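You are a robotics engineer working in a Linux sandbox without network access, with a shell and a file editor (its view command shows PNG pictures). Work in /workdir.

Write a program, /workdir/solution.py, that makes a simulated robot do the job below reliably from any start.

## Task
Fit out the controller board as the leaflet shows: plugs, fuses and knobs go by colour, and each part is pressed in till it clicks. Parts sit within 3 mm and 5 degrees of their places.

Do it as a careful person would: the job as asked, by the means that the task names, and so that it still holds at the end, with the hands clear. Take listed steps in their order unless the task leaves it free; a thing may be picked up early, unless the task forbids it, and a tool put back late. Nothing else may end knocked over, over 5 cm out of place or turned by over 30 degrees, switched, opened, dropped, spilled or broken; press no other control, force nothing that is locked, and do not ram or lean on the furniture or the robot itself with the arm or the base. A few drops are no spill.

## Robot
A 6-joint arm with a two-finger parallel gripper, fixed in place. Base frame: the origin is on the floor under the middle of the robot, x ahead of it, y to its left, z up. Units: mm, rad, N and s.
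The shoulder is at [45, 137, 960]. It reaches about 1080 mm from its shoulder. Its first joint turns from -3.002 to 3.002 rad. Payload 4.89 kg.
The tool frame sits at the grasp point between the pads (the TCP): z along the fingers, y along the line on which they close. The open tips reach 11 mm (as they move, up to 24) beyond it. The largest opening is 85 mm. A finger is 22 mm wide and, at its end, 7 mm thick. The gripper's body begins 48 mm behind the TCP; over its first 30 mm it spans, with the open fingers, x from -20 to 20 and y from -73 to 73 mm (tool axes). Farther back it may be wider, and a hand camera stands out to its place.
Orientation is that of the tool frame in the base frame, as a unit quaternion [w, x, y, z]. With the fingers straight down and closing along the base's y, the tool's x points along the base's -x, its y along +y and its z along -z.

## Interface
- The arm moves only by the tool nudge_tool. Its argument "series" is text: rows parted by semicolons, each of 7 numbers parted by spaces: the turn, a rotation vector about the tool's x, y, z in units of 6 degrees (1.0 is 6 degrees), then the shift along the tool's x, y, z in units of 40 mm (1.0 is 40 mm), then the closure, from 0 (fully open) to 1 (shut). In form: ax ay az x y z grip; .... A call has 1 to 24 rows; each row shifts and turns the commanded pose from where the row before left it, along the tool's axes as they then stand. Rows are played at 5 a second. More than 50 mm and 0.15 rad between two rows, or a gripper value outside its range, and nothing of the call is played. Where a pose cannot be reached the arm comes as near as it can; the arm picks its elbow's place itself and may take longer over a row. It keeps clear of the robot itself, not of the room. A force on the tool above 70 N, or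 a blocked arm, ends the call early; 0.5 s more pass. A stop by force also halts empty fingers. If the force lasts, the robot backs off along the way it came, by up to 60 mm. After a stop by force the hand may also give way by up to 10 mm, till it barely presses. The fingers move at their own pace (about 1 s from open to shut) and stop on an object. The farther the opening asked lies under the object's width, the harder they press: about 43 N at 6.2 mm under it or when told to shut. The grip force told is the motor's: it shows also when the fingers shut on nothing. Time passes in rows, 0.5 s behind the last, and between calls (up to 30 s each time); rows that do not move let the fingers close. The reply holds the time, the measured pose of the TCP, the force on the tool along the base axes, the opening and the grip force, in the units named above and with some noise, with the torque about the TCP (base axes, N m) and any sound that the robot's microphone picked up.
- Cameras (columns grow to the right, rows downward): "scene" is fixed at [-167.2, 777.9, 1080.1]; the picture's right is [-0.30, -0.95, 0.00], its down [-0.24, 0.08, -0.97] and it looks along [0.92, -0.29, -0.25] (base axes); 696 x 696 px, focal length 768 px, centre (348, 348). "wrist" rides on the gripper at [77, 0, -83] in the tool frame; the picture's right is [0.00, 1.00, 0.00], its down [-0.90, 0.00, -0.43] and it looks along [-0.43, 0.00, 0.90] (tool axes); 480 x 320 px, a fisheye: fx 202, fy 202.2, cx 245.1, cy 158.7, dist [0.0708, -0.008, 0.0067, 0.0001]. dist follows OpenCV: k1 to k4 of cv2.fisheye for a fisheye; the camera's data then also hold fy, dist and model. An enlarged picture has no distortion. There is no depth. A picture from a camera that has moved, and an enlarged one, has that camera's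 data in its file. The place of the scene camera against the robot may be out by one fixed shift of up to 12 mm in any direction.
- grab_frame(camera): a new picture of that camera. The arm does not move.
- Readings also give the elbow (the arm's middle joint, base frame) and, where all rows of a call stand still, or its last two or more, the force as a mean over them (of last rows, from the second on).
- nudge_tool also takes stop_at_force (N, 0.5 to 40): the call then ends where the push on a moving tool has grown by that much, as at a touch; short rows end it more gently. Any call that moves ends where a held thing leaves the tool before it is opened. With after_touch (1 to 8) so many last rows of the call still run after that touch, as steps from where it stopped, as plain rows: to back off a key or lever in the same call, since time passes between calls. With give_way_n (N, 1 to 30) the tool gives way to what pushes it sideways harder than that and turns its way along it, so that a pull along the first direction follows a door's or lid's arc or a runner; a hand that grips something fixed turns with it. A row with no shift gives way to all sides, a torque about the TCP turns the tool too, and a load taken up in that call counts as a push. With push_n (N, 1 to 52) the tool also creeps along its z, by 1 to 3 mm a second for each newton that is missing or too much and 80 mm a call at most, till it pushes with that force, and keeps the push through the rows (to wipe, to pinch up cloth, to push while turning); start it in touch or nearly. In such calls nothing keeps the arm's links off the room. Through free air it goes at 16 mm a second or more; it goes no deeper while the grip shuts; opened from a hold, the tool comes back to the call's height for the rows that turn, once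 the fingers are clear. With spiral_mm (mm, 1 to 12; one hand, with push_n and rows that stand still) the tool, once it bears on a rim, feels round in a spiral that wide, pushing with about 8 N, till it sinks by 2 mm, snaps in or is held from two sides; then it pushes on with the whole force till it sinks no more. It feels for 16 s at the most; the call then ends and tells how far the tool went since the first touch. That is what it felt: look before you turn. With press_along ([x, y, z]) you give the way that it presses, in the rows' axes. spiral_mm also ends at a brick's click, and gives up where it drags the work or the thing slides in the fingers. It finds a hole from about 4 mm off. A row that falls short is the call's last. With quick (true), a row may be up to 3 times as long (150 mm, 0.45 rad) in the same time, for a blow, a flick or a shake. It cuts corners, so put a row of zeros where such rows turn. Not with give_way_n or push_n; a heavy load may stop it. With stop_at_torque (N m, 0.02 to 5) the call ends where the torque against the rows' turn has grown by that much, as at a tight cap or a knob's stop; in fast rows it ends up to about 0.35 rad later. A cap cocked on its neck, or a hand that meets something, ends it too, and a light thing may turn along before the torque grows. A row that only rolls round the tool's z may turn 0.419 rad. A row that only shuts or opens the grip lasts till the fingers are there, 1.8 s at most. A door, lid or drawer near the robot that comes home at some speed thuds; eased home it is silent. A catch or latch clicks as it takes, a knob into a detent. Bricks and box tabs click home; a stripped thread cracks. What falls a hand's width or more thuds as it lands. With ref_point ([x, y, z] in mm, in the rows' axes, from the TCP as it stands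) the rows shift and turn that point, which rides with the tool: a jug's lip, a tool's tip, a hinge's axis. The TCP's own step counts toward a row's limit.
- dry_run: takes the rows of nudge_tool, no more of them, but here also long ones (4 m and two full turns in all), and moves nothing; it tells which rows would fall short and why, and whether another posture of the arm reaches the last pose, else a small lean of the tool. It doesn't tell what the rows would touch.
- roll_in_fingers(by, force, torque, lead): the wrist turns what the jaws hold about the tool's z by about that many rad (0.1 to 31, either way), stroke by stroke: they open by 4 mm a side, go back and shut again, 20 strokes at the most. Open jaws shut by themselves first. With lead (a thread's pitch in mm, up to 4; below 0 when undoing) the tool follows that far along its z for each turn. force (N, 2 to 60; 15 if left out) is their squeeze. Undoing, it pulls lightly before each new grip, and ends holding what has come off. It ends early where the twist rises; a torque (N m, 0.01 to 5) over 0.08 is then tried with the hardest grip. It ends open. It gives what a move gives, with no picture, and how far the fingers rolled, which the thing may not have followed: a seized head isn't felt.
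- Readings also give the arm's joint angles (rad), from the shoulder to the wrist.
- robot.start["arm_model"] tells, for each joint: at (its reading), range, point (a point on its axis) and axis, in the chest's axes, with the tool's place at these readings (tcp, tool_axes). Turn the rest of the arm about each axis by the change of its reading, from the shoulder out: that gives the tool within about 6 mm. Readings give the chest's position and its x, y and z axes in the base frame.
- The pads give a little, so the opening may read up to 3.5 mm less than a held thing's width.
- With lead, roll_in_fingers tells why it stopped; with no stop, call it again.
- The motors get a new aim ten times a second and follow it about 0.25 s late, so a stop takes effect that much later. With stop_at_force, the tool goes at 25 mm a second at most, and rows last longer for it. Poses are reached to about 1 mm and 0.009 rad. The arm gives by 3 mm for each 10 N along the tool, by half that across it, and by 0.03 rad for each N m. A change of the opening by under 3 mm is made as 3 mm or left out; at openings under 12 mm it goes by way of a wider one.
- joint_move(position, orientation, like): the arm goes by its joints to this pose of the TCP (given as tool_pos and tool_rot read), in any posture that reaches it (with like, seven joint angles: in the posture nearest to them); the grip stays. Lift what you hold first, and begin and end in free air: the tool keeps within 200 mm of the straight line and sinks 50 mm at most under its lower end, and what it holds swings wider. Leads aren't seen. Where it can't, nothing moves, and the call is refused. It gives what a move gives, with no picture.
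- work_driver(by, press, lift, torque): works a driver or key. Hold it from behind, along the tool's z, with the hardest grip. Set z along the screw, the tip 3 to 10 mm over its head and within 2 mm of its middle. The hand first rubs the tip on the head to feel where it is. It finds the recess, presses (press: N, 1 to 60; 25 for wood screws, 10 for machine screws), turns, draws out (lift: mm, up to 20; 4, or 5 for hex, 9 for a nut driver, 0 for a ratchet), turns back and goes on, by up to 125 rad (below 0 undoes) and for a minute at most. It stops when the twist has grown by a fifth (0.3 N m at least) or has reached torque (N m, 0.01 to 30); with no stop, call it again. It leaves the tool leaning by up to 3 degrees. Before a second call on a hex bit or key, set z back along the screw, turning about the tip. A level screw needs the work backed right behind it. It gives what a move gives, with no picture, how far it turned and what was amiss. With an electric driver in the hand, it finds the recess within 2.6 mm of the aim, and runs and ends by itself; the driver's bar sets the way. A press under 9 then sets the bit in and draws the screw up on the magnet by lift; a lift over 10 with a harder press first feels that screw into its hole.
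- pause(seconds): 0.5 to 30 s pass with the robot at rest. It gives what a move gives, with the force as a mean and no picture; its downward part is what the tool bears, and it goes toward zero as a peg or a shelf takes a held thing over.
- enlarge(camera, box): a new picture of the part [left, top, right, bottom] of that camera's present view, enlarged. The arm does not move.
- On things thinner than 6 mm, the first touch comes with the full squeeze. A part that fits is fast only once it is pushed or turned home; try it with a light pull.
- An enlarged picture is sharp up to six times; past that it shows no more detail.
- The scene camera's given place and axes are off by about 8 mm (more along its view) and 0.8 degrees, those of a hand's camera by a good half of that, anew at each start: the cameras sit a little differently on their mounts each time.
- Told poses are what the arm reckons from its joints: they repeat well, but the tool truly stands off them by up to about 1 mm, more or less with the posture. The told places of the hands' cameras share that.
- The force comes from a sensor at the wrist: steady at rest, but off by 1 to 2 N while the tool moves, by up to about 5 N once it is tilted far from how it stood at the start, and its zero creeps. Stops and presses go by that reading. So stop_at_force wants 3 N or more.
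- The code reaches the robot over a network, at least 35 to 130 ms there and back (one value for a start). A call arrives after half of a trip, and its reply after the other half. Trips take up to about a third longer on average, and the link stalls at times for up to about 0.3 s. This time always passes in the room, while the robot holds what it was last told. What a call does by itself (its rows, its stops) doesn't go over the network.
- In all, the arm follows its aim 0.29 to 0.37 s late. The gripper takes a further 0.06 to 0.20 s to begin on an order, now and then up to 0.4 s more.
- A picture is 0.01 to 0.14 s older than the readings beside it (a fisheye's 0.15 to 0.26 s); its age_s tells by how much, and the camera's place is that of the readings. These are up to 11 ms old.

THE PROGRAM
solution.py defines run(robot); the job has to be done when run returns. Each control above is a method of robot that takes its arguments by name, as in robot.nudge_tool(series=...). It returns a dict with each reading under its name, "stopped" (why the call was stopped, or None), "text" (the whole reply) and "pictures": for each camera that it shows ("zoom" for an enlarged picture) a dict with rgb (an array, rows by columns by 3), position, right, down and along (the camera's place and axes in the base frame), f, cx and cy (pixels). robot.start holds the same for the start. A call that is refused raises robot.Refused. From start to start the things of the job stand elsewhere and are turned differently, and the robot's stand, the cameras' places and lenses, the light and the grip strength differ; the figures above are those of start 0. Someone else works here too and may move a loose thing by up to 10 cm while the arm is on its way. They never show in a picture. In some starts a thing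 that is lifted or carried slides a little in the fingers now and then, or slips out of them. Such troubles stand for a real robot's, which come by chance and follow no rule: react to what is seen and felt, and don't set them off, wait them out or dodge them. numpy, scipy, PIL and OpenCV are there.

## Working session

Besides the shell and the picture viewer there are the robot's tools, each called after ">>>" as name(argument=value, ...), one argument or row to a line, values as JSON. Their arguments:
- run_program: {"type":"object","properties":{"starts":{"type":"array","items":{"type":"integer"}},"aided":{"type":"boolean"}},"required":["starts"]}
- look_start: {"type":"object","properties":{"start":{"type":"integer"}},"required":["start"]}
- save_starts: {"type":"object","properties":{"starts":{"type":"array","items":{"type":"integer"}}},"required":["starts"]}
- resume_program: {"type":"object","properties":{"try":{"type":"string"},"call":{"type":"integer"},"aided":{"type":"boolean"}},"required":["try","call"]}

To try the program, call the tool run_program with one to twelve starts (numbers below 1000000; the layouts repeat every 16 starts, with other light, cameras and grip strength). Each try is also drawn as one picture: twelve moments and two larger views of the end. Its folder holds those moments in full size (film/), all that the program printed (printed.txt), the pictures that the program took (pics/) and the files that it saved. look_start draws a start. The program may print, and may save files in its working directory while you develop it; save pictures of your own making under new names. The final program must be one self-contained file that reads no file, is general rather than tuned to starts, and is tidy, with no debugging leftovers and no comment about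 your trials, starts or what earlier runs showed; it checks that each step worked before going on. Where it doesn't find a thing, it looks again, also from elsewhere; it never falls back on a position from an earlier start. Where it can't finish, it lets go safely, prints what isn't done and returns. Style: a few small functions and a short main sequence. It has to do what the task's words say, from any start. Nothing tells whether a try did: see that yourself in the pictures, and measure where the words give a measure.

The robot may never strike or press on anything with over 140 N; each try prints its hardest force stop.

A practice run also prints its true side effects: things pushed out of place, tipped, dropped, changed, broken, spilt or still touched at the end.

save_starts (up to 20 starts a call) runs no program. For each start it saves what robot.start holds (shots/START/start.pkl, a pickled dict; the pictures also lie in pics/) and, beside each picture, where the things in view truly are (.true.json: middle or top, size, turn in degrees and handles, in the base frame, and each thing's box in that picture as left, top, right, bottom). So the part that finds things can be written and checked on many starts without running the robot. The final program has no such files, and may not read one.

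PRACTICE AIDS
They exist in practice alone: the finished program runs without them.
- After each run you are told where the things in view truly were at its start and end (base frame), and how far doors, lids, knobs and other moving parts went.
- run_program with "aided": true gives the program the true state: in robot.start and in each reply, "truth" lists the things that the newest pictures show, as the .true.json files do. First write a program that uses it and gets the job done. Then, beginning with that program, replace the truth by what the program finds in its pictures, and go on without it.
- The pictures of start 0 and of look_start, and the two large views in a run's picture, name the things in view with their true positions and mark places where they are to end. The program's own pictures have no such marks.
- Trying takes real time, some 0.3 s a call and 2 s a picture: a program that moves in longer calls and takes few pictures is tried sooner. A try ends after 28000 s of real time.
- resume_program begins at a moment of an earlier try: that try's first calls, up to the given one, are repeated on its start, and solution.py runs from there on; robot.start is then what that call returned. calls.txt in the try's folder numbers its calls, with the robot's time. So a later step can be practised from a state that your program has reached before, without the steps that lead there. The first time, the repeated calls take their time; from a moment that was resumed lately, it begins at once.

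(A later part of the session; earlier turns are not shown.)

View /workdir/runs/030_start273/film.png

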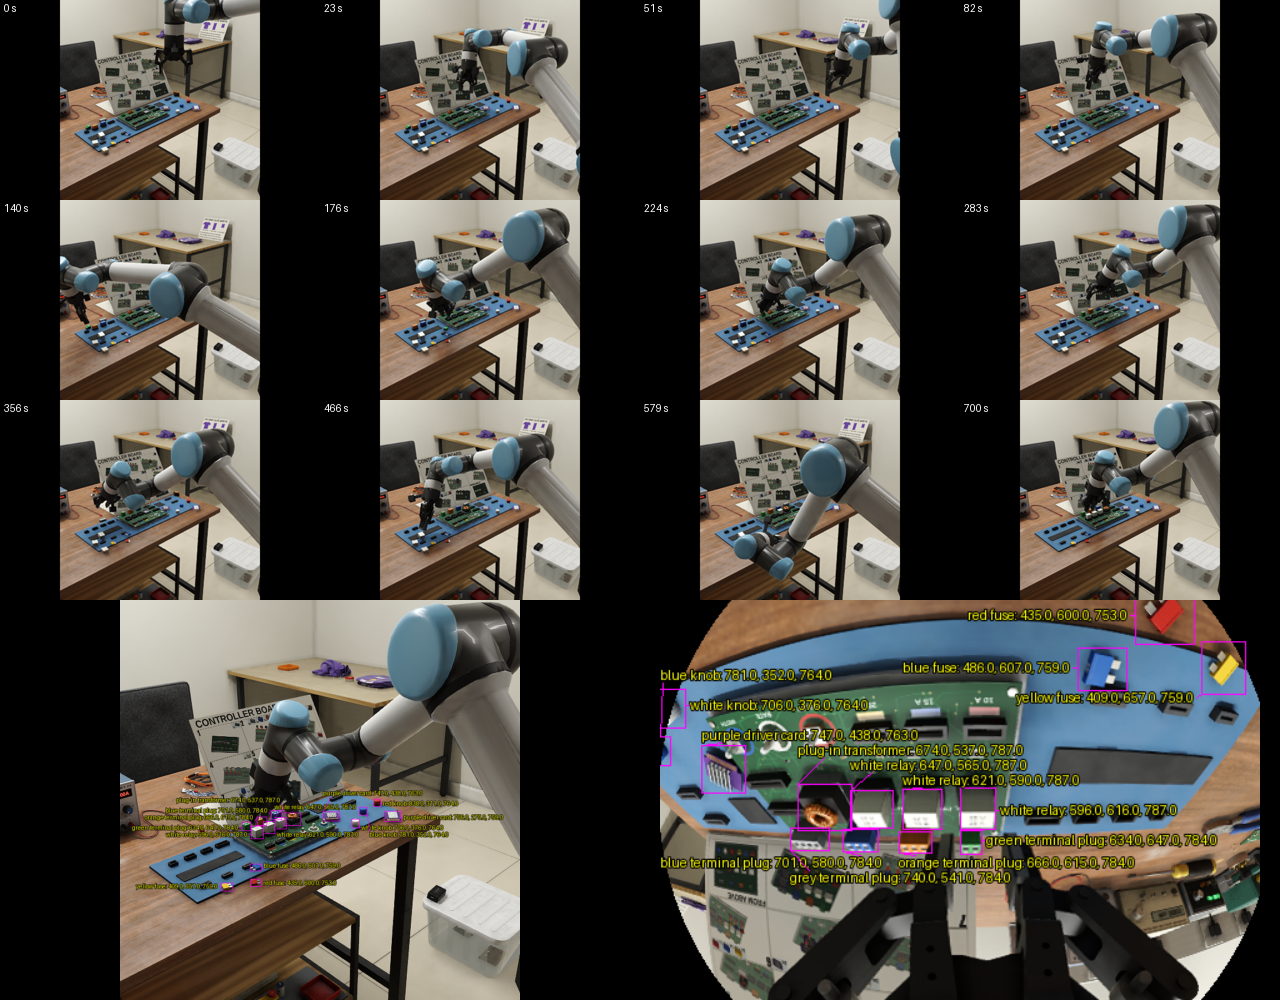

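```bash
cd /workdir && grep -n "'clear'" -B25 -A25 dev/src/*.py | head -120; cat dev/lab.py; for r in runs/030_*; do echo $r $(stat -c %y $r/log.txt) $(stat -c %y $r/solution.py); done
```

```text
import sys,pickle,time,glob,os,json
sys.path.insert(0,'/workdir/dev')
for _f in sorted(glob.glob('/workdir/dev/src/*.py')): exec(compile(open(_f).read(),_f,'exec'))
np.set_printoptions(precision=2,suppress=True,linewidth=150)
def say(h,msg=''):
    r=h.reading; extra={k:v for k,v in r.items() if k in('heard',) or k.startswith('out of')}
    print(f"{r['time_s']:.1f} {msg} p={h.pose[:3,3]} F={inv(h.frame)[:3,:3]@r['wrist_force']} w={h.width} g={r['finger_force']} {(r['stopped'] or '')[:50]} {extra or ''}")
def pack(v): return dict(pose=v.pose,f=v.f,centre=v.centre,png=cv2.imencode('.png',v.rgb)[1],free=cv2.imencode('.png',v.free.astype(np.uint8))[1],tag=getattr(v,'tag',None))
def unpack(d):
    T=d['pose']; v=View(dict(right=T[:3,0],down=T[:3,1],along=T[:3,2],position=T[:3,3],f=d['f'],cx=d['centre'][0]+.5,cy=d['centre'][1]+.5,rgb=cv2.imdecode(d['png'],1)))
    v.free=cv2.imdecode(d['free'],0); v.tag=d['tag']; return v
def draw(v,shape,T,crop=None,size=None,im=None,col=(255,0,255)):
    C=inv(v.pose)@T; P,D=shape.outline(inv(C)[:3,3]); im=v.rgb.copy() if im is None else im; uv=v.pixels(C,P)
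    if crop:
        c=v.pixels(C,shape.middle); k=size/(2*crop); A=np.array([[k,0,size/2-k*c[0]],[0,k,size/2-k*c[1]]]); im=cv2.warpAffine(im,A,(size,size),flags=cv2.INTER_CUBIC); uv=uv*k+A[:,2]
    for p in np.clip(uv,-1e4,1e4): cv2.circle(im,tuple(int(q) for q in np.round(p*16)),10,col,-1,cv2.LINE_AA,4)
    return im
def truth(s): return json.load(open('/workdir/shots/%d/pics/000_scene.true.json'%(s%16)))['things']
CELL=[]; LOG=[None]; KEPT=[0]
def _log(*a):
    if not CELL: return
    if LOG[0] is None: LOG[0]=open('log.txt','w')
    print('%6.1f'%CELL[0].hand.reading['time_s'],*a,file=LOG[0],flush=True)
def note(*a): _log(*a)
def trace(h,n,options):
    r=h.reading; _log('      .',n,{k:v for k,v in options.items() if k!='press_along'} or '',h.pose[:3,3],'F',inv(h.frame)[:3,:3]@r['wrist_force'],'w',h.width,(r['stopped'] or '')[:70],{k:v for k,v in r.items() if k=='heard' or k.startswith('out of')} or '')
def keep(tag,views,part=None,T=None):
    if not CELL: return
    KEPT[0]+=1; c=CELL[0]; _log('      keep',KEPT[0],tag)
    pickle.dump(dict(tag=tag,views=[pack(v) for v in views],part=part and c.parts.index(part),T=T,hand=c.hand.pose,frame=c.hand.frame,leaflet=c.leaflet,poses=[p.pose for p in c.parts],done=[p.done for p in c.parts]),open('k%03d.pkl'%KEPT[0],'wb'))
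def meddle(cell): pass
import traceback
_Trouble_init=Trouble.__init__
def _ti(self,*a):
    Exception.__init__(self,*a); _log('   raised at',' < '.join(f.name for f in traceback.extract_stack()[-2:-7:-1]))
    if CELL and 'no way' in str(a[0]): keep('noway',[])
Trouble.__init__=_ti
def upset(cell, part): pass
def unseat(cell): pass
def label(cell, part):
    t=LAST[0]
    if not t: return ''
    want=moved(cell.hand.frame@part.seat,part.shape.middle); things=t['things'] if isinstance(t,dict) else t
    c=min((np.array(x.get('centre',x.get('middle',[0,0,0]))) for x in things),key=lambda c:norm(c-want))
    return 'true z %s'%c[2]
LAST=[None]
_enl=Hand.enlarge
def _enlarge(self,point,half):
    r=self.robot; orig=r.enlarge
    class P:
        def __getattr__(s,k): return getattr(r,k)
        def enlarge(s,**a):
            out=orig(**a); LAST[0]=out.get('truth'); return out
    self.robot=P()
    try: return _enl(self,point,half)
    finally: self.robot=r
Hand.enlarge=_enlarge
runs/030_start264 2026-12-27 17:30:14.420131435 +0000 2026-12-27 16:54:39.734218679 +0000
runs/030_start265 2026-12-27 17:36:03.526405275 +0000 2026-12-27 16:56:49.205900365 +0000
runs/030_start266 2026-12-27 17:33:38.710308877 +0000 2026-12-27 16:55:54.002909780 +0000
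runs/030_start267 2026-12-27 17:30:08.117280667 +0000 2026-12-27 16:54:47.232841043 +0000
runs/030_start272 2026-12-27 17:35:51.518090166 +0000 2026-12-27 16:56:57.248341497 +0000
runs/030_start273 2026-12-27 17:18:47.626271293 +0000 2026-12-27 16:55:56.420154899 +0000
runs/030_start275 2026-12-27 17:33:10.702307696 +0000 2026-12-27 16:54:48.037845349 +0000
runs/030_start276 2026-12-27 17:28:34.754296057 +0000 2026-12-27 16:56:48.149628769 +0000
runs/030_start277 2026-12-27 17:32:08.870305088 +0000 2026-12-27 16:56:55.573526949 +0000
runs/030_start279 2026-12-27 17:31:20.242303037 +0000 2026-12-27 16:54:37.604781376 +0000
runs/030_start282 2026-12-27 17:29:23.566960572 +0000 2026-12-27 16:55:55.314198938 +0000
runs/030_start287 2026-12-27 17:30:14.140163954 +0000 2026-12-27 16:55:44.189355451 +0000
```

```bash
cd /workdir && free -m; df -h /workdir /tmp; (dmesg 2>/dev/null | tail -20); cat /sys/fs/cgroup/memory.events 2>/dev/null; cat /sys/fs/cgroup/memory.max /sys/fs/cgroup/memory.peak 2>/dev/null; ps aux --sort=-rss | head -8
```

```text
               total        used        free      shared  buff/cache   available
Mem:            3984         394        3253          13         593        3589
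Swap:              0           0           0
Filesystem      Size  Used Avail Use% Mounted on
/dev/vda        252G   15G   67G  18% /
/dev/vda        252G   15G   67G  18% /
USER       PID %CPU %MEM    VSZ   RSS TTY      STAT START   TIME COMMAND
root         1  0.4  0.3  66000 14020 ?        S<Ll Dec26   5:40 /process_api --firecracker-init --addr 0.0.0.0:2024 --max-ws-buffer-size 32768 --block-local-connections --log-vsock-port 5002 --control-vsock-port 5001 --listen-vsock-port 2024 --tcp-readiness-only --auth-required
agent    11500  0.0  0.1   7112  4232 ?        R    17:40   0:00 ps aux --sort=-rss
agent      445  0.0  0.0   6080  3480 ?        Ss   Dec26   0:00 bash /dev/fd/3
agent    11490  0.0  0.0   6080  3276 ?        S    17:40   0:00 bash /dev/fd/3
agent    11501  0.0  0.0   7696  3208 ?        S    17:40   0:00 head -8
agent    11491  0.0  0.0   5820  2852 ?        S    17:40   0:00 bash /dev/fd/3
```

```bash
cd /workdir; cat dev/src/60_act.py
```

```text
# ---------------------------------------------------------------- taking, fitting and leaving

HOVER = 21  # the height over its seat at which a part is looked at
SLIDES = pose(at=[(x, 0, z) for x in np.arange(-10, 11, 2.5) for z in np.arange(-7.5, 13, 2.5)])  # along the pads


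def holds(hand, move):
    """Whether the opening is that of the part."""
    return -3.5 < hand.width - move.width < 1.5


def feel(hand, near, goal, stride, force):
    """Goes to a pose by way of one near it, slowly, and stops at a touch."""
    if not hand.go(near, stride=2 * stride, stop_at_force=force + 1):
        hand.go(goal, stride=stride, stop_at_force=force)


def take(cell, move):
    """Grips a part, after a last look to see that it is still there."""
    hand, part = cell.hand, move.part
    hand.open_to(move.width + WIDER)
    up = upward(move.start @ move.grip)
    cell.travel([shift(*28 * up) @ move.start @ move.grip])
    view = cell.picture(part.middle, 45)
    seen, share = sharpen(part, [view], move.start, (0.7, 0.7, 0.7, 0.02, 0.02, 0.02))
    note("before", round(share, 2), moved(seen, part.shape.middle) - part.middle)  # dev
    keep("before", [view], part, seen)  # dev
    if share < 0.3:
        raise Trouble("the part has moved")
    goal = seen @ move.grip
    feel(hand, shift(*12 * up) @ goal, raised(goal, -0.5), 2.5, 5)
    if norm(hand.pose[:3, 3] - goal[:3, 3]) > 2.5:
        part.lost = part.middle
        raise Trouble("something is in the fingers' way")
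    hand.open_to(0)
    note("gripped", hand.width, unstep(inv(goal) @ hand.pose))  # dev
    if not holds(hand, move):
        raise Trouble("the grip missed")
    move.grip = move.grip @ step(unstep(inv(goal) @ hand.pose) * (1, 0, 1, 0, 1, 0))
    cell.move, part.pose = move, None


def lift(hand):
    stopped = hand.go(shift(*16 * upward(hand.pose)) @ hand.pose, stride=6, rest=0)
    if stopped:
        raise Trouble(stopped)


def see_grip(cell, wary):
    """Corrects the grip by a picture of the held part. Gives the picture, and how far the part has slid."""
    hand, move = cell.hand, cell.move
    part, expected = move.part, hand.pose @ inv(move.grip)
    view = cell.picture(moved(expected, part.shape.middle) - 8 * Z, 55)
    seen, share = sharpen(part, [view], expected, (1, 1, 1, 0.008, 0.008, 0.008))
    shares = [share]  # dev
    if wary or share < 0.5:
        fits = [sharpen(part, [view], T, (1, 1, 1, 0.025, 0.025, 0.025)) for T in hand.pose @ SLIDES @ inv(move.grip)]
        scores = likeness(part, [view], np.array([seen, *(T for T, _ in fits)]), 0.3)
        fits = [(seen, share), *compress(fits, scores[1:] >= scores[0])]
        best = max(fits, key=lambda fit: fit[1] - 0.015 * norm((fit[0] - expected)[:, 3]))
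        shares.append(best[1])  # dev
        if best[1] > max(share + 0.1, 0.65):
            seen, share = best
    note("in hand", [round(float(s), 2) for s in shares], unstep(inv(expected) @ seen) * (1, 1, 1, 57, 57, 57))  # dev
    keep("hand", [view], part, seen)  # dev
    if share < 0.35 or not holds(hand, move):
        raise Trouble("the part does not sit in the fingers as it should")
    move.grip = inv(seen) @ hand.pose
    view.cover(part.shape.solids, seen)
    return view, norm((seen - expected)[:, 3])


def board_offset(cell, part, view):
    """How far off the board shows round a part's seat, and the share of its outline that is borne out."""
    cell.cover_fitted([view])
    near = BOARD.with_edges(norm(BOARD.points - part.seat[:3, 3], axis=1) < 48)
    return fit_edges(near, [view], lambda x, view: inv(view.pose) @ shift(*x), (1, 1, 0.4))


def see_seat(cell, view):
    """Moves the work frame half way to where the board shows under the held part; gives the rest of the way."""
    x, share = board_offset(cell, cell.move.part, view)
    note("board", round(share, 2), x)  # dev
    keep("board", [view], None, shift(*x))  # dev
    if share < 0.3:
        cell.astray = True
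        raise Trouble("the board is not where it was")
    cell.hand.frame = cell.hand.frame @ shift(*x[:2] / 2, 0)
    return shift(*x[:2] / 2, x[2])


def see_height(cell, part):
    """How far a part stands over its seat, by a picture from the side, and the share of its outline that shows."""
    view = cell.look(part.middle, toward(-90, 55))
    keep("height", [view], part, part.seat)  # dev
    starts = [raised(part.seat, height) for height in range(5)]
    fits = [sharpen(part, [view], T, (0.5, 0.5, 0.5, 0.01, 0.01, 0.01)) for T in starts]
    seen, share = max(fits, key=lambda fit: fit[1])
    view.cover(part.shape.solids, seen)
    off = (seen - part.seat)[:3, 3] - board_offset(cell, part, view)[0]
    note("height", part.name, round(share, 2), off, label(cell, part))  # dev
    sight = view.pose[:3, 3] - part.middle
    return off[2] - sight[2] * (off[:2] @ sight[:2]) / (sight[:2] @ sight[:2]), share


def hover(cell, goals, height=HOVER):
    """Brings the held part over the first of the goals that the arm can get to."""
    move = cell.move
    move.goal = goals[cell.travel(raised(goal, height) @ move.grip for goal in goals)]


def push(hand, depth, force):
    """Presses straight down, far enough to make up for the arm's give. A hand that is stopped in the middle of a
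    click goes back to where it was stopped and can draw the part out again, so it then presses once more."""
    for _ in range(3):
        clicks = hand.clicks
        stopped = hand.go(raised(hand.pose, -depth - 0.55 * force), stride=1.6, stop_at_force=force)
        if not stopped or hand.clicks == clicks:
            return
        depth, force = 2, min(force + 3, 40)


def press_in(cell, seat, force):
    """Lowers the held part till it bears, and presses it if it has found its way in. Tells whether it clicked."""
    hand, entry = cell.hand, cell.move.part.entry
    goal, clicks = seat @ cell.move.grip, hand.clicks
    above, below = raised(goal, 13), raised(goal, -3)

    def height():
        return hand.pose[2, 3] - goal[2, 3]

    hand.follow([*hand.way(hand.pose, above, stride=2), *hand.way(above, below, stride=1.2)], stop_at_force=4)
    note("touch", hand.pose[:3, 3] - goal[:3, 3])  # dev
    if entry < height() < entry + 4 and hand.width > 3:  # feel round for the way in, bearing lightly
        low = raised(goal, height() - 2.5)
        hand.follow([*(shift(*turn(Z, 45 * i)[:3, 0] * (0.8 + 0.04 * i)) @ low for i in range(17)), low])
        hand.go(below, stride=1.2, stop_at_force=4)
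        note("felt", hand.pose[:3, 3] - goal[:3, 3])  # dev
    if height() < entry and hand.width > 3:
        push(hand, height(), force)
        note("pressed", hand.pose[:3, 3] - goal[:3, 3], hand.clicks - clicks)  # dev
    return hand.clicks > clicks


def insert(cell):
    """Fits the held part into its socket, looking and trying again where it does not go in."""
    hand, move = cell.hand, cell.move
    part, seats = move.part, raised(move.part.seat, 1) @ move.part.spins
    hover(cell, [move.goal])
    for attempt, aside in enumerate((0, 0, 1.5, -1.5)):
        view, slid = see_grip(cell, attempt > (part.kind is transformer))
        if slid > 3:
            hover(cell, open_goals(cell, move, seats))
            view, slid = see_grip(cell, False)
        seat = see_seat(cell, view) @ raised(move.goal, -1)
        sight = (view.pose - seat)[:2, 3]  # one picture tells least along its line of sight
        if press_in(cell, shift(*aside * sight / norm(sight), 0) @ seat, min(part.force + 3 * attempt, 40)):
            return
        if hand.go(raised(seat, HOVER + 1) @ move.grip, stride=5) or hand.width < 3:
            raise Trouble("the part was lost over its socket")
        if part.kind is transformer:  # its pins cannot be seen from above, and fit only one way round
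            move.reconsider(turn(Z, -90))
            hover(cell, open_goals(cell, move, seats))
    raise Trouble("the part does not go in")


def press_on_top(cell, part):
    """Presses a part that stands in its socket home with the shut fingertips."""
    hand, top = cell.hand, part.rough.points[:, 2].max()
    poses = raised(part.seat, top + tip(0) + 6) @ turn(Z, (90, 270, 0, 180)) @ DOWN
    hand.open_to(0)
    cell.travel(raised(T, 12) for T in poses[cell.room(poses, 0)])
    hand.go(raised(hand.pose, -24), stride=2.5, stop_at_force=4)
    push(hand, 2, min(part.force + 8, 40))
    part.presses += 1
    note("top", hand.pose[2, 3] - tip(0) - top - part.seat[2, 3], hand.reading.get("heard"))  # dev
    let_go(cell)


def set_down(cell, goals):
    """Lowers the held part onto the table."""
    hand, move = cell.hand, cell.move
    hover(cell, goals, 26)
    feel(hand, raised(move.goal, 5) @ move.grip, raised(move.goal, -4) @ move.grip, 1.5, 3)
    move.part.pose = hand.pose @ inv(move.grip)
    move.part.shifts += 1


def shove(cell, part):
    """Pushes a part to where the fingers have more room round it."""
    hand, options = cell.hand, shoves(cell, part)[:20]
    hand.open_to(0)
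    start, travel = options[cell.travel(raised(T, 35) for T, _ in options)]
    note("shove", start[:3, 3], travel[:3, 3])  # dev
    if not hand.go(start, stride=2.5, stop_at_force=4):
        hand.go(travel @ start, stride=2.5, stop_at_force=5)
        part.pose = shift(*(hand.pose - start)[:2, 3], 0) @ part.pose
    let_go(cell)


def let_go(cell):
    """Opens the fingers a little, draws them out upward, and rises till they could open fully over everything."""
    hand = cell.hand
    if cell.move or (hand.closure == 1 and hand.width > 1):
        hand.open_to(max(hand.width, cell.move.width if cell.move else 0) + LOOSER)
    cell.move = None
    points = np.concatenate([fingers(width).points for width in (round(hand.width), 85)])
    for way, most, stride in ((upward(hand.pose), 30, 8), (Z, 90, 16)):
        missing = CARRY - moved(hand.pose, points)[:, 2].min()
        if missing > 0:
            hand.go(shift(*min(missing, most) * way) @ hand.pose, stride=stride, rest=0)
    note("clear", moved(hand.pose, points)[:, 2].min())  # dev
    cell.map()


def recover(cell):
    """Frees the hand after trouble: a part that it still holds is laid aside."""
    hand, move = cell.hand, cell.move
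    if move and hand.width > 3:
        move.grip = move.planned
        places = rests(cell, move.part, hand.pose[:3, 3], pose(move.start[:3, :3]))
        goals = np.array([raised(place, 1) @ look for place in places for look in move.part.looks])
        try:
            set_down(cell, [*open_goals(cell, move, goals)[:12], move.start])
        except Trouble:
            note("TROUBLE aside")  # dev
            if hand.width > 3:
                hand.go(raised(hand.pose, -100), stride=4, stop_at_force=4)
    if move and move.part.pose is None:
        move.part.lost = hand.pose[:3, 3]
    let_go(cell)
```

```bash
cd /workdir; ls dev/src; cat dev/src/7*.py dev/src/8*.py dev/src/9*.py 2>/dev/null
```

```text
00_doc.py
10_geom.py
20_things.py
25_view.py
27_find.py
30_hand.py
40_cell.py
45_survey.py
50_plan.py
60_act.py
90_run.py
# ---------------------------------------------------------------- the job

def orient(cell):
    """Finds the board, or finds it again."""
    hand, old = cell.hand, cell.hand.frame
    for aside in (0, 40, -40, 80, -80):
        if find_board(hand, aside) and calibrate(cell):
            if cell.surveys:
                cell.leaflet = inv(hand.frame) @ old @ cell.leaflet
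            cell.astray = False
            cell.map()
            return
    raise Unsafe("the board was not found")


def confirm(cell, part):
    """Counts a part as done if it shows no higher than its seat, or if it has twice borne a full press on top."""
    part.pose = part.seat
    cell.map()
    height, share = see_height(cell, part)
    part.pose, part.done = raised(part.seat, height), (height < 0.9 and share > 0.45) or part.presses > 1


def advance(cell, part):
    """Takes the next step with a part: finds it, fits it, or makes that easier."""
    upset(cell, part)  # dev
    if cell.astray:
        orient(cell)
    if part.pose is None or part.lost is not None or not inspect(cell, part):
        survey(cell, part)
    elif part.sunk:
        press_on_top(cell, part)
        confirm(cell, part)
    else:
        handle(cell, part)


def handle(cell, part):
    """Fits a loose part, or brings it to where it can be gripped better."""
    move = next_move(cell, part)
    note("move", part.name, move and (round(float(move.cost), 2), bool(move.fits), move.width, move.goal[:3, 3].round(), [round(np.degrees(np.arccos(-(T @ move.grip)[2, 2]))) for T in (move.start, move.goal)], round(float((move.goal @ move.grip)[2, 0]), 1)))  # dev
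    if move is None or part.balks > (0 if move.cost > 2.3 else 2):  # a poor grip gets one try, a good one three
        part.mishaps, part.balks = part.mishaps + 1, 0
        shove(cell, part)
        return
    part.balks += 1
    take(cell, move)
    part.balks = 0
    lift(cell.hand)
    meddle(cell)  # dev
    if move.fits:
        insert(cell)
        unseat(cell)  # dev
        let_go(cell)
        confirm(cell, part)
    else:
        set_down(cell, [move.goal])
        let_go(cell)


def fit(cell, part):
    """Goes on with a part until it is in, or cannot be found, or will not go."""
    part.searches = 0
    for _ in range(45):
        if part.done or part.searches > 10:
            return
        try:
            advance(cell, part)
        except (Trouble, cell.hand.robot.Refused) as trouble:
            print(f"{part.name}: {trouble}")
            note("TROUBLE", part.name, trouble)  # dev
            part.mishaps += 1
            recover(cell)
        if cell.hand.knocks > 2:
            raise Unsafe("the hand keeps running into something")


def run(robot):
    cell = Cell(robot)
    CELL.append(cell)  # dev
    try:
        for part in 2 * cell.parts:  # a part that would not go gets a second turn at the end
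            fit(cell, part)
    except (Unsafe, robot.Refused) as reason:
        print(f"Stopped: {reason}.")
        recover(cell)
    cell.hand.go(raised(cell.hand.pose, 80))
    left = [part.name for part in cell.parts if not part.done]
    print("Not fitted: " + ", ".join(left) if left else "All parts are fitted.")
    print(cell.hand.reading["time_s"], time.process_time(), [part.mishaps for part in cell.parts], cell.surveys)  # dev
```

```bash
cd /workdir; cat dev/src/40_cell.py dev/src/30_hand.py
```

```text
# ---------------------------------------------------------------- moving about and looking

CARRY = 70  # the height at which the empty hand travels
MARGINS = (0.5, 1.5, 3, 7)
BALL = 60 * np.array([toward(bearing, slant) for slant, count in ((180, 1), (158, 8), (135, 12), (112, 12), (90, 12))
                      for bearing in np.arange(count) * 360 / count])  # the room that the wrist needs
SLANTS = np.array([turn(Z, round_) @ turn(Y, slant) @ turn(Z, roll) @ DOWN for slant in range(0, 71, 10)
                   for round_ in range(0, 360, 20 if slant else 360) for roll in range(0, 360, 15)])


class Cell:
    """The hand, and what is known of the table."""

    def __init__(self, robot):
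        self.hand, self.parts, self.move = Hand(robot), kit(), None  # move: the one under way, if a part is held
        self.astray, self.surveys, self.bare = True, 0, None  # astray: the board has to be found; bare: views of it
        self.leaflet = shift(115, 118, 0) @ turn(X, -30)  # a place to keep clear of until it has been seen
        self.map()

    def map(self, *without):
        """Renews the relief from the parts' poses."""
        parts = [part for part in self.parts if part.pose is not None and part not in without]
        placed = [(LEAFLET.solids[0], self.leaflet), *((solid, p.pose) for p in parts for solid in p.shape.solids)]
        self.relief = Relief(FLOORS + HOLDERS + BOARD.solids + BYSTANDERS, placed, MARGINS)

    def room(self, poses, width, spare=True):
        """Whether the arm reaches these poses with its wrist and the hand's body clear of everything."""
        fine, _, joints = self.hand.posture(poses, spare)
        wrist = (joints[:, :, None] + BALL).reshape(len(poses), -1, 3)
        fine &= (wrist[..., 2] > self.relief.under(wrist)[..., -1]).all(1)
        fine[fine] = self.relief.gaps(poses[fine], body(round(width)))[:, -1] > 5
        return fine

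    def route(self, start, goal, width, held):
        """A way between two poses that passes over everything on the table, low if a part is held; or None."""
        hand, points = self.hand, np.r_[fingers(round(width)).points[::4], body(round(width)), held]

        def lifted(poses, height):
            return pose(at=np.outer(np.maximum(0, height - moved(poses, points)[..., 2].min(1)), Z)) @ poses

        middle = shift(0, -60, 100) @ turn(Z, 90) @ DOWN
        for detour, height in product(([], [middle]), (32, 50, 72, 110) if len(held) else (CARRY, 110)):
            ends = lifted(np.array([start, *detour, goal]), height)
            over = lifted(np.r_[ends[:1], hand.way(*ends, stride=14, sweep=0.046)], height)
            if self.room(over[1:], width, False).all() and (self.relief.gaps(over[1:], points)[:, -1] > 7).all():
                return np.r_[hand.way(start, over[0]), over[3::3], over[-1:], hand.way(over[-1], goal)]
        return None

    def travel(self, goals):
        """Goes to the first of these poses to which there is a way, and tells which it was."""
        held = self.move.held if self.move else np.zeros((0, 3))
        for index, goal in enumerate(goals):
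            way = self.route(self.hand.pose, goal, self.hand.width, held)
            if way is not None:
                stopped = self.hand.follow(way, rest=3)
                if stopped:
                    raise Trouble(stopped)
                return index
        raise Trouble("there is no way there")

    def look(self, point, side, distance=175, half=40):
        """An enlarged picture of a point, taken from as near to a direction as can be."""
        hand = self.hand
        hand.open_to(85)
        sight = hand.camera @ turn(X, half / 7)
        backs = [shift(0, 0, -far) @ inv(sight) for far in (distance, distance + 60)]
        poses = np.concatenate([shift(*point) @ SLANTS @ back for back in backs])
        off = np.arccos(np.clip(-(poses @ sight)[:, :3, 2] @ side / norm(side), -1, 1))
        swing = norm(poses[:, :3, 2] - hand.pose[:3, 2], axis=1)
        swing += abs(hand.posture(poses)[1] - hand.posture(hand.pose)[1])
        cost = off + 0.05 * swing + 0.15 * (1 + poses[:, 2, 2]) + np.repeat((0, 0.25), len(SLANTS))
        chunks = (chunk[self.room(chunk, 85)] for chunk in np.array_split(poses[np.argsort(cost)], 40))
        goals = (T for chunk in chunks for T in chunk[self.relief.gaps(chunk, fingers(85).points[::4])[:, -1] > 25])
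        self.travel(islice(goals, 60))
        return self.picture(point, half)

    def picture(self, point, half):
        """An enlarged picture from where the hand is, without the fingers."""
        view = self.hand.enlarge(point, half)
        view.cover(fingers(round(self.hand.width)).solids, self.hand.pose)
        return view

    def cover_fitted(self, views, sought=None):
        """Leaves the fitted parts out of pictures, but not where a sought part's colour shows in front of them."""
        for view, part in product(views, self.parts):
            if part.done:
                distinct = sought and any(sought.colour in group and part.colour not in group for group in AKIN)
                view.cover(part.shape.solids, part.seat, COLOURS[sought.colour] if distinct else ())
# ---------------------------------------------------------------- the arm and its hand

DOWN = turn(Y, 180)


class Trouble(Exception):
    """A step did not work out."""


class Unsafe(Exception):
    """Going on could do harm."""


def tip(width):
    """How far the fingertips reach beyond the TCP: they swing on an arc."""
    return np.sqrt(57.15 ** 2 - (width / 2 - 6.2) ** 2) - 33.15


@functools.cache
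def fingers(width):
    """Pads and their backings, in the tool frame."""
    end = tip(width)
    return Shape([Solid(size, end - 37.5, end - short, (0, side * (width / 2 + out))) for side in (-1, 1)
                  for size, out, short in (((22, 6.5), 3.25, 0), ((14.5, 7), 10, 6.5))], gap=2)


@functools.cache
def body(width):
    """Points on the rest of the hand: knuckles, links, housing, plug box and camera."""
    solids = [*row((28, 30), tip(width) - 60, 23.5, (0,), (-width / 2 - 15, width / 2 + 15)),
              Solid((40, min(width + 84, 146)), -55, -35), Solid((40, 146), -100, -55), Solid(80, -200, -100),
              Solid((24, 34), -120, -83, (-42, 0)), Solid((34, 30), -115, -81, (80, 0))]
    return np.array([entry[:3] for solid in solids for entry in (*solid.edges(9), *solid.skin(18))])


class Hand:
    """Moves the tool. Poses are given in the work frame, which is the base frame until the board is found."""

    def __init__(self, robot):
        self.robot, self.reading, self.frame, self.closure = robot, robot.start, np.eye(4), 0.0
        self.clicks, self.knocks = 0, 0  # how many it has heard, and how often it has run into something
        self.lens = robot.start["pictures"]["wrist"]
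        self.camera, self.camera_error = inv(self.pose) @ camera_pose(self.lens), np.eye(4)
        # The arm's lengths and offsets, for telling which poses it reaches.
        model = robot.start["arm_model"]
        points, across = np.array(model["point"] + [model["tcp"]]), np.array(model["axis"][1])
        self.side, self.inset = (points[6] - points[[0, 4]]) @ across
        points -= np.outer((points - points[0]) @ across, across)
        self.shoulder = points[1] + robot.start["chest position"]
        self.arm = norm(points[1] - points[3]) + norm(points[3] - points[4])
        self.wrist = norm(np.cross(points[5] - points[7], model["axis"][6]))
        self.length = abs((points[5] - points[7]) @ model["axis"][6])

    @property
    def pose(self):
        w, x, y, z = self.reading["tool_rot"]
        return inv(self.frame) @ pose(Rotation.from_quat([x, y, z, w]).as_matrix(), self.reading["tool_pos"])

    @property
    def width(self):
        return self.reading["gripper_width"]

    def posture(self, T, spare=True):
        """For tool poses: whether the arm reaches them, its last joint's angle and points along its wrist.
        With spare, some room is left for corrections."""
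        T = self.frame @ T
        axis = T[..., :3, 2]
        second = T[..., :3, 3] - self.length * axis
        out = second - self.shoulder
        swing = np.arctan2(out[..., 1], out[..., 0])
        swing = swing - np.arcsin(np.minimum(self.side / norm(out[..., :2], axis=-1), 1))
        across = np.stack([-np.sin(swing), np.cos(swing), 0 * swing], -1)
        link = np.cross(across, axis)
        bend = norm(link, axis=-1)
        link = link / np.maximum(bend, 1e-9)[..., None]
        first = second + self.wrist * link
        stretch = norm(first - self.inset * across - self.shoulder, axis=-1)
        roll = np.arctan2(-(link * T[..., :3, 1]).sum(-1), (link * T[..., :3, 0]).sum(-1))
        fine = (stretch < self.arm - 5 - 8 * spare) & (stretch > 300)
        fine = fine & (bend > 0.28 + 0.07 * spare) & (abs(roll) < 2.995 - 0.05 * spare)
        joints = np.stack([second, *(first - share * self.inset * across for share in (0, 0.55, 1.1))], -2)
        return fine, roll, moved(inv(self.frame), joints)

    def way(self, *poses, stride=48, sweep=0.14):
        """Steps through poses: straight, and rolling the way round that the last joint allows."""
        steps = []
        for start, goal in zip(poses, poses[1:]):
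            ends = []
            for T in (start, goal):
                axis = np.cross(-Z, T[:3, 2])
                lean = axis * np.arctan2(norm(axis), -T[2, 2]) / max(norm(axis), 1e-9)
                upright = Rotation.from_rotvec(-lean).as_matrix() @ T[:3, :3] @ DOWN[:3, :3]
                ends.append(np.r_[T[:3, 3], lean, np.arctan2(upright[1, 0], upright[0, 0])])
            change = ends[1] - ends[0]
            rolled = self.posture(start)[1] - self.posture(goal)[1]
            change[6] += 2 * np.pi * np.round((rolled - change[6]) / (2 * np.pi))
            count = int(max(norm(change[:3]) / stride, (norm(change[3:6]) + abs(change[6])) / sweep)) + 1
            q = ends[0] + np.outer(np.arange(1, count + 1) / count, change)
            steps.append(step(q[:, :6]) @ turn(Z, np.degrees(q[:, 6])) @ DOWN)
        return np.concatenate(steps)

    def follow(self, poses, rest=2, **options):
        """Plays poses as rows, then rests; tells why it was stopped, if it was."""
        poses = np.array([self.pose, *poses])
        steps = unstep(inv(poses[:-1]) @ poses[1:]) if len(poses) > 1 else []
        rows = [[*s[3:] / np.radians(6), *s[:3] / 40, self.closure] for s in [*steps, *np.zeros((rest, 6))]]
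        for first in range(0, len(rows), 24):
            series = ";".join(" ".join(f"{value:.5f}" for value in values) for values in rows[first:first + 24])
            self.reading = self.robot.nudge_tool(series=series, **options)
            self.clicks += self.reading.get("heard", "").count("snap")
            trace(self, len(rows), options)  # dev
            if self.reading["stopped"]:
                self.knocks += "passed its limit" in self.reading["stopped"]
                break
        return self.reading["stopped"]

    def go(self, goal, stride=48, **options):
        return self.follow(self.way(self.pose, goal, stride=stride), **options)

    def open_to(self, width):
        closure = float(np.clip(1 - width / 85, 0, 1))
        if closure != self.closure:
            self.closure = closure
            self.follow([], rest=1)

    def enlarge(self, point, half):
        """An enlarged picture round a point, as the hand camera sees it now."""
        x, y, z = moved(inv(self.pose @ self.camera @ self.camera_error), point)
        lens, angle = self.lens, np.arctan2(np.hypot(x, y), z)
        radius = lens["f"] * angle * np.polyval([*lens["dist"][::-1], 1], angle ** 2)
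        centre = np.array([lens["cx"], lens["cy"]]) + radius * np.array([x, y]) / max(np.hypot(x, y), 1e-9)
        centre = np.clip(centre, half, np.array(lens["rgb"].shape[1::-1]) - half).astype(int)
        box = [int(value) for value in (*centre - half, *centre + half)]
        picture = self.robot.enlarge(camera="wrist", box=box)["pictures"]["zoom"]
        return View(picture, inv(self.frame), self.camera_error)
```

```bash
cd /workdir; cat dev/src/00_doc.py dev/src/10_geom.py dev/src/20_things.py
```

```text
"""Fits out the controller board: plugs, transformer, relays, cards, fuses and knobs, in the leaflet's order.

The board and the parts are found by laying their outlines over the hand camera's pictures. Each part is looked at
from close by, gripped so that the fingers have room at both ends of the move, looked at again in the fingers over
its socket, and pressed in until it clicks. A part that has moved or was dropped is searched for and taken afresh.
"""
import copy
import functools
from itertools import compress, islice, product, takewhile

import cv2
import numpy as np
from scipy.spatial.transform import Rotation

inv, norm = np.linalg.inv, np.linalg.norm
X, Y, Z = np.eye(3)


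# ---------------------------------------------------------------- poses (4 x 4 matrices, mm)

def pose(rot=np.eye(3), at=(0, 0, 0)):
    rot, at = np.asarray(rot, float), np.asarray(at, float)
    out = np.zeros(np.broadcast_shapes(rot.shape[:-2], at.shape[:-1]) + (4, 4))
    out[..., :3, :3], out[..., :3, 3], out[..., 3, 3] = rot, at, 1
    return out


def shift(*at):
    return pose(at=at)


def raised(T, height):
    return shift(0, 0, height) @ T


def turn(axis, degrees):
    return pose(Rotation.from_rotvec(np.multiply.outer(np.radians(degrees), axis)).as_matrix())


def toward(bearing, slant):
    """A direction by its bearing and its slant from the vertical, in degrees."""
    return (turn(Z, bearing) @ turn(Y, slant))[:3, 2]


def step(vector):
    """The pose given by a shift and a rotation vector."""
    return pose(Rotation.from_rotvec(vector[..., 3:]).as_matrix(), vector[..., :3])


def unstep(T):
    return np.concatenate([T[..., :3, 3], Rotation.from_matrix(T[..., :3, :3]).as_rotvec()], -1)


def moved(T, points):
    return points @ np.swapaxes(T[..., :3, :3], -1, -2) + (T[..., None, :3, 3] if T.ndim > 2 else T[:3, 3])


def spaced(low, high, gap):
    """Middles of equal pieces, about gap long."""
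    count = max(1, round((high - low) / gap))
    return low + (np.arange(count) + 0.5) * (high - low) / count


# ---------------------------------------------------------------- shapes

class Solid:
    """An upright prism: a box (size x, y) or a cylinder (size is its diameter), from z = low to high.
    One that is not exact only stands for the bulk of something more intricate."""

    def __init__(self, size, low, high, at=(0, 0), colour=None, exact=True):
        self.round, self.colour, self.low, self.high, self.exact = np.isscalar(size), colour, low, high, exact
        half = np.ones(2) * size / 2
        angles = np.arange(20) * np.pi / 10
        ring = np.c_[np.cos(angles), np.sin(angles)] if self.round else [(1, 1), (-1, 1), (-1, -1), (1, -1)]
        self.ring = np.c_[ring * half + at, np.zeros(len(ring))]
        self.sides = np.roll(self.ring, -1, 0) - self.ring
        self.normals = np.cross(self.sides, Z) / norm(self.sides, axis=1)[:, None]
        walls = np.c_[self.normals, -(self.normals * self.ring).sum(1)]
        self.planes = np.r_[walls, [[0, 0, 1, -high], [0, 0, -1, low]]]
        self.corners = np.r_[self.ring + low * Z, self.ring + high * Z]
        self.middle, self.half = np.r_[at, (low + high) / 2], np.r_[half, (high - low) / 2]

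    def edges(self, gap):
        """Rows: a point, its edge's direction, both faces' normals, whether it shows only in outline, and exact."""
        for i, (corner, side, normal) in enumerate(zip(self.ring, self.sides, self.normals)):
            length = norm(side)
            for z, face in ((self.low, -Z), (self.high, Z))[int(self.low == self.high):]:
                for s in spaced(0, length, gap):
                    yield np.r_[corner + side * s / length + z * Z, side / length, normal, face, 0, self.exact]
            if self.high - self.low > gap:
                for z in spaced(self.low, self.high, gap):
                    yield np.r_[corner + z * Z, Z, normal, self.normals[i - 1], self.round, self.exact]

    def skin(self, gap):
        """Rows: a point of the surface and its normal times the area that it stands for."""
        rim, heights = self.ring[::2] if self.round else self.ring, spaced(self.low, self.high, gap)
        for corner, side in zip(rim, np.roll(rim, -1, 0) - rim):
            shares = spaced(0, norm(side), gap) / norm(side)
            area = np.cross(side, Z) * (self.high - self.low) / len(shares) / len(heights)
            yield from (np.r_[corner + side * s + z * Z, area] for s in shares for z in heights)
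        xs, ys = (spaced(-h, h, gap) for h in self.half[:2])
        area = 4 * self.half[0] * self.half[1] / len(xs) / len(ys)
        for x, y, side in product(xs, ys, (-1, 1)):
            if not self.round or np.hypot(x, y) < self.half[0]:
                yield np.r_[self.middle + (x, y, side * self.half[2]), side * area * Z]


class Shape:
    """A rigid thing made of solids."""

    def __init__(self, solids, gap=1.5):
        self.solids, self.gap = solids, gap
        self.planes = np.concatenate([s.planes for s in solids])
        self.firsts = np.cumsum([0] + [len(s.planes) for s in solids[:-1]])
        self.middles, self.halves = np.array([s.middle for s in solids]), np.array([s.half for s in solids])
        low, high = (self.middles - self.halves).min(0), (self.middles + self.halves).max(0)
        self.middle, self.size = (low + high) / 2, high - low
        self.edges = np.array([edge for s in solids for edge in s.edges(gap)])
        self.edges = self.edges[self.depth(self.edges[:, :3]) < 0.05]
        self.points = self.edges[:, :3]
        self.exposed = self.depth(self.points + 0.3 * (self.edges[:, 6:9] + self.edges[:, 9:12])) < -0.05
        skins = [(s.colour, np.array(list(s.skin(4)))) for s in solids if s.colour]
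        self.skins = [(colour, skin[self.depth(skin[:, :3] + 0.01 * skin[:, 3:]) < 0]) for colour, skin in skins]

    def with_edges(self, kept=True):
        """The same shape with only those of these edges that are exact."""
        other = copy.copy(self)
        other.edges = self.edges[kept & (self.edges[:, 13] > 0)]
        return other

    def depth(self, points):
        """How far points lie inside."""
        return -np.maximum.reduceat(points @ self.planes[:, :3].T + self.planes[:, 3], self.firsts, 1).min(1)

    def hides(self, points, eye):
        """Whether the shape stands between points and an eye."""
        height = points @ self.planes[:, :3].T + self.planes[:, 3] + 0.1
        slope = (eye - points) @ self.planes[:, :3].T + 1e-9
        enter = np.maximum.reduceat(np.where(slope < 0, -height / slope, 0), self.firsts, 1)
        leave = np.minimum.reduceat(np.where(slope > 0, -height / slope, 1), self.firsts, 1)
        return (np.maximum(enter, 0) < leave).any(1)

    def outline(self, eye):
        """Points and directions of the edges that show from an eye."""
        e = self.edges
        first, second = (((eye - e[:, :3]) * e[:, i:i + 3]).sum(1) > 0 for i in (6, 9))
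        e = e[np.where(e[:, 12] > 0, first != second, first | second)]
        e = e[~self.hides(e[:, :3], eye)]
        return e[:, :3], e[:, 3:6]
# ---------------------------------------------------------------- the kit
# Work frame: on the table under the board's middle, x along the board toward the knobs, y toward the leaflet.
# A part's frame: at the middle of its foot, z up as it sits on the board, x along its socket.

MAT, PCB = 6, 22  # heights over the table


def on_board(points):
    return (abs(points[..., :2]) < (114, 79)).all(-1)


def on_table(points):
    return ((points[..., :2] > (-446, -194)) & (points[..., :2] < (374, 254))).all(-1)


def row(size, base, height, xs, ys, colour=None):
    return [Solid(size, base, base + height, at, colour) for at in product(xs, ys)]


def plug(colour, width, poles):
    xs = (np.arange(poles) - (poles - 1) / 2) * 7.6
    return [Solid((width, 13.6), 8, 21.7, colour=colour), Solid((width - 3, 6.8), 0, 8, colour=colour),
            *row((4.2, 4.2), 21.7, 0, xs, (0,))]


def relay(colour):
    return [Solid((21.9, 16.7), 4, 29, colour=colour), *row((1.7, 0.7), 0, 4, (-7, 0, 7), (-5.5, 5.5))]


def fuse(colour):
    return [Solid((18.7, 5.2), 6.6, 17.4, colour=colour), Solid((19.2, 5.8), 17.4, 19.1, colour=colour),
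            *row((5.1, 0.8), 0, 6.6, (-4.7, 4.7), (0,), "grey")]


def transformer(colour):
    return [Solid((29.7, 29.7), 4, 21, colour="black"), Solid(26, 23.5, 26, colour=colour, exact=False),
            Solid(21, 26, 28.5, colour=colour, exact=False),
            *(Solid((2, 2), 0, 4, at, exact=False) for at in product((-11.5, 11.5), repeat=2))]


def card(colour):
    return [Solid((42, 1.6), 8, 38, colour=colour), Solid((34, 1.6), 0, 8),
            Solid((24, 13.6), 9, 35, colour="grey", exact=False)]


def knob(colour):
    return [Solid(19.6, 0, 14.7, colour=colour), Solid(17.4, 14.7, 16, colour=colour), Solid(6.4, -0.15, 0)]


class Part:
    """One of the things to be fitted: its shape, its seat on the board, and its pose if that is known."""

    def __init__(self, kind, colour, x, y, z, *sizes):
        self.kind, self.colour, self.name = kind, colour, f"{colour} {kind.__name__}"
        self.shape, self.rough = (Shape(kind(colour, *sizes), gap) for gap in (1.2, 3.5))
        self.seat, self.pose, self.done = shift(x, y, PCB + z), None, False
        self.mishaps, self.shifts, self.presses = 0, 0, 0  # how often it gave trouble, was laid aside, pressed on top
        self.searches, self.balks = 0, 0  # searches since it was last seen, and failed grips since it was last moved
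        self.lost, self.misses = None, []  # a place to search round, and those where it was looked at in vain
        # The turns after which it fits as before, and those after which it only looks as before.
        self.spins = turn(Z, np.arange(0, 360, 30 if kind is knob else 180))
        self.looks = turn(Z, np.arange(0, 360, 90)) if kind is transformer else self.spins
        # How far it slides in by itself (the height left, at most), and a push that makes it click.
        self.entry, self.force = {knob: (5.5, 26), transformer: (2.3, 35), fuse: (11, 24)}.get(kind, (11, 28))

    @property
    def middle(self):
        return moved(self.pose, self.shape.middle)

    @property
    def sunk(self):
        """Whether it has dropped all the way into its socket."""
        off = (inv(self.seat) @ self.pose)[:3]
        return norm(off[:2, 3]) < 2 and off[2, 3] < 2.4 and off[2, 2] > 0.99


def kit():
    """The parts in the leaflet's order, with their seats."""
    return [Part(plug, "green", -80, 55, 1, 16.1, 2), Part(plug, "orange", -34, 55, 1, 23.6, 3),
            Part(plug, "blue", 16, 55, 1, 23.6, 3), Part(plug, "grey", 70, 55, 1, 31.3, 4),
            Part(transformer, "copper", 27, 6, 0.4),
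            *(Part(relay, "white", x, 6, 0.4) for x in (-12, -48, -84)),
            *(Part(card, "purple", 80, y, 1) for y in (24, -12)),
            *(Part(fuse, colour, x, -46, 1) for colour, x in (("red", -88), ("blue", -56), ("yellow", -24))),
            *(Part(knob, colour, x, -48, 6) for colour, x in (("red", 14), ("white", 50), ("blue", 86)))]


def plug_sockets(base, xs, y, more=0):
    return [Solid((width + more, 12.1 + more), base, base + 8.8, (x, y)) for width, x in zip((18.4, 26, 26, 33.6), xs)]


BOARD = Shape([Solid((214, 144), PCB - 1.6, PCB), *plug_sockets(PCB, (-80, -34, 16, 70), 55),
               *row((27.3, 22.3), PCB, 10.3, (-84, -48, -12), (6,)), *row((35.3, 35.3), PCB, 10.4, (27,), (6,)),
               *row((42, 7.5), PCB, 9, (80,), (24, -12)), *row((23.6, 9.8), PCB, 7.8, (-88, -56, -24), (-46,)),
               *(solid for size, height in ((26, 0), (20.8, 0), ((13, 13), 6), (6, 16))
                 for solid in row(size, PCB, height, (14, 50, 86), (-48,)))], gap=3)
FLOORS = [Solid((640, 200), 0, MAT), Solid((222, 152), MAT, PCB - 2), BOARD.solids[0],
          *row((160, 36), MAT, 3, (-221,), (0,)), *row((46, 46), MAT, 3, (165,), (55,))]
HOLDERS = [*plug_sockets(MAT, (-280, -236, -192, -148), 62, 0.7), *row((24, 10.3), MAT, 8, (-275, -220, -165), (-62,)),
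           *row((44.6, 7.6), MAT, 8.8, (250,), (68, 16))]
BYSTANDERS = [Solid((1200, 110), 0, 150, (0, 355)), Solid((200, 80), 0, 16, (-498, 102))]  # power supply and pliers
LEAFLET = Shape([Solid((420, 1.5), 0, 297)], gap=4)


class Relief:
    """The height of everything on the table, in half-millimetre cells: one layer for each sideways margin."""
    CORNER, CELLS = np.float32([-520, -260]), np.array([2000, 1200])

    def __init__(self, fixed, placed=(), margins=(0,)):
        heights = np.zeros(self.CELLS[::-1], np.float32)
        for solid, T in [*((solid, np.eye(4)) for solid in fixed), *placed]:
            cells = (moved(T, solid.corners)[:, :2] - self.CORNER) * 2
            low, high = np.clip([cells.min(0), cells.max(0) + 1], 0, self.CELLS - 1).astype(int)
            y, x = np.ogrid[low[1]:high[1] + 1, low[0]:high[0] + 1]
            top, bottom = np.inf, -np.inf
            for a, b, c, d in solid.planes @ inv(T) + (0, 0, 1e-6, 0):
                level = -(a * (x / 2 + self.CORNER[0]) + b * (y / 2 + self.CORNER[1]) + d) / c
                top, bottom = (np.minimum(top, level), bottom) if c > 0 else (top, np.maximum(bottom, level))
            patch = heights[low[1]:high[1] + 1, low[0]:high[0] + 1]
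            np.maximum(patch, np.where(top >= bottom, top, 0), out=patch)
        discs = [cv2.getStructuringElement(cv2.MORPH_ELLIPSE, (round(margin * 2) * 2 + 1,) * 2) for margin in margins]
        self.layers = cv2.merge([cv2.dilate(heights, disc) for disc in discs])

    def under(self, points):
        """The heights under points, for each margin."""
        cells = ((points[..., :2] - self.CORNER) * 2).astype(np.float32).reshape(-1, points.shape[-2], 2)
        heights = cv2.remap(self.layers, cells, None, cv2.INTER_NEAREST, borderMode=cv2.BORDER_REPLICATE)
        return heights.reshape(*points.shape[:-1], -1)

    def gaps(self, poses, points):
        """For each pose and margin, how high the points stay over the relief."""
        gaps = [np.zeros((0, *self.layers.shape[2:]))]
        for first in range(0, len(poses), 200):
            rows = poses[first:first + 200, :3].astype(np.float32).reshape(-1, 4)
            placed = (np.c_[points, np.ones(len(points))].astype(np.float32) @ rows.T).reshape(len(points), -1, 3)
            gaps.append((placed[..., 2:] - self.under(placed)).min(0))
        return np.concatenate(gaps)


FLOOR, FITTINGS = Relief(FLOORS), Relief(FLOORS + HOLDERS + BOARD.solids)
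```

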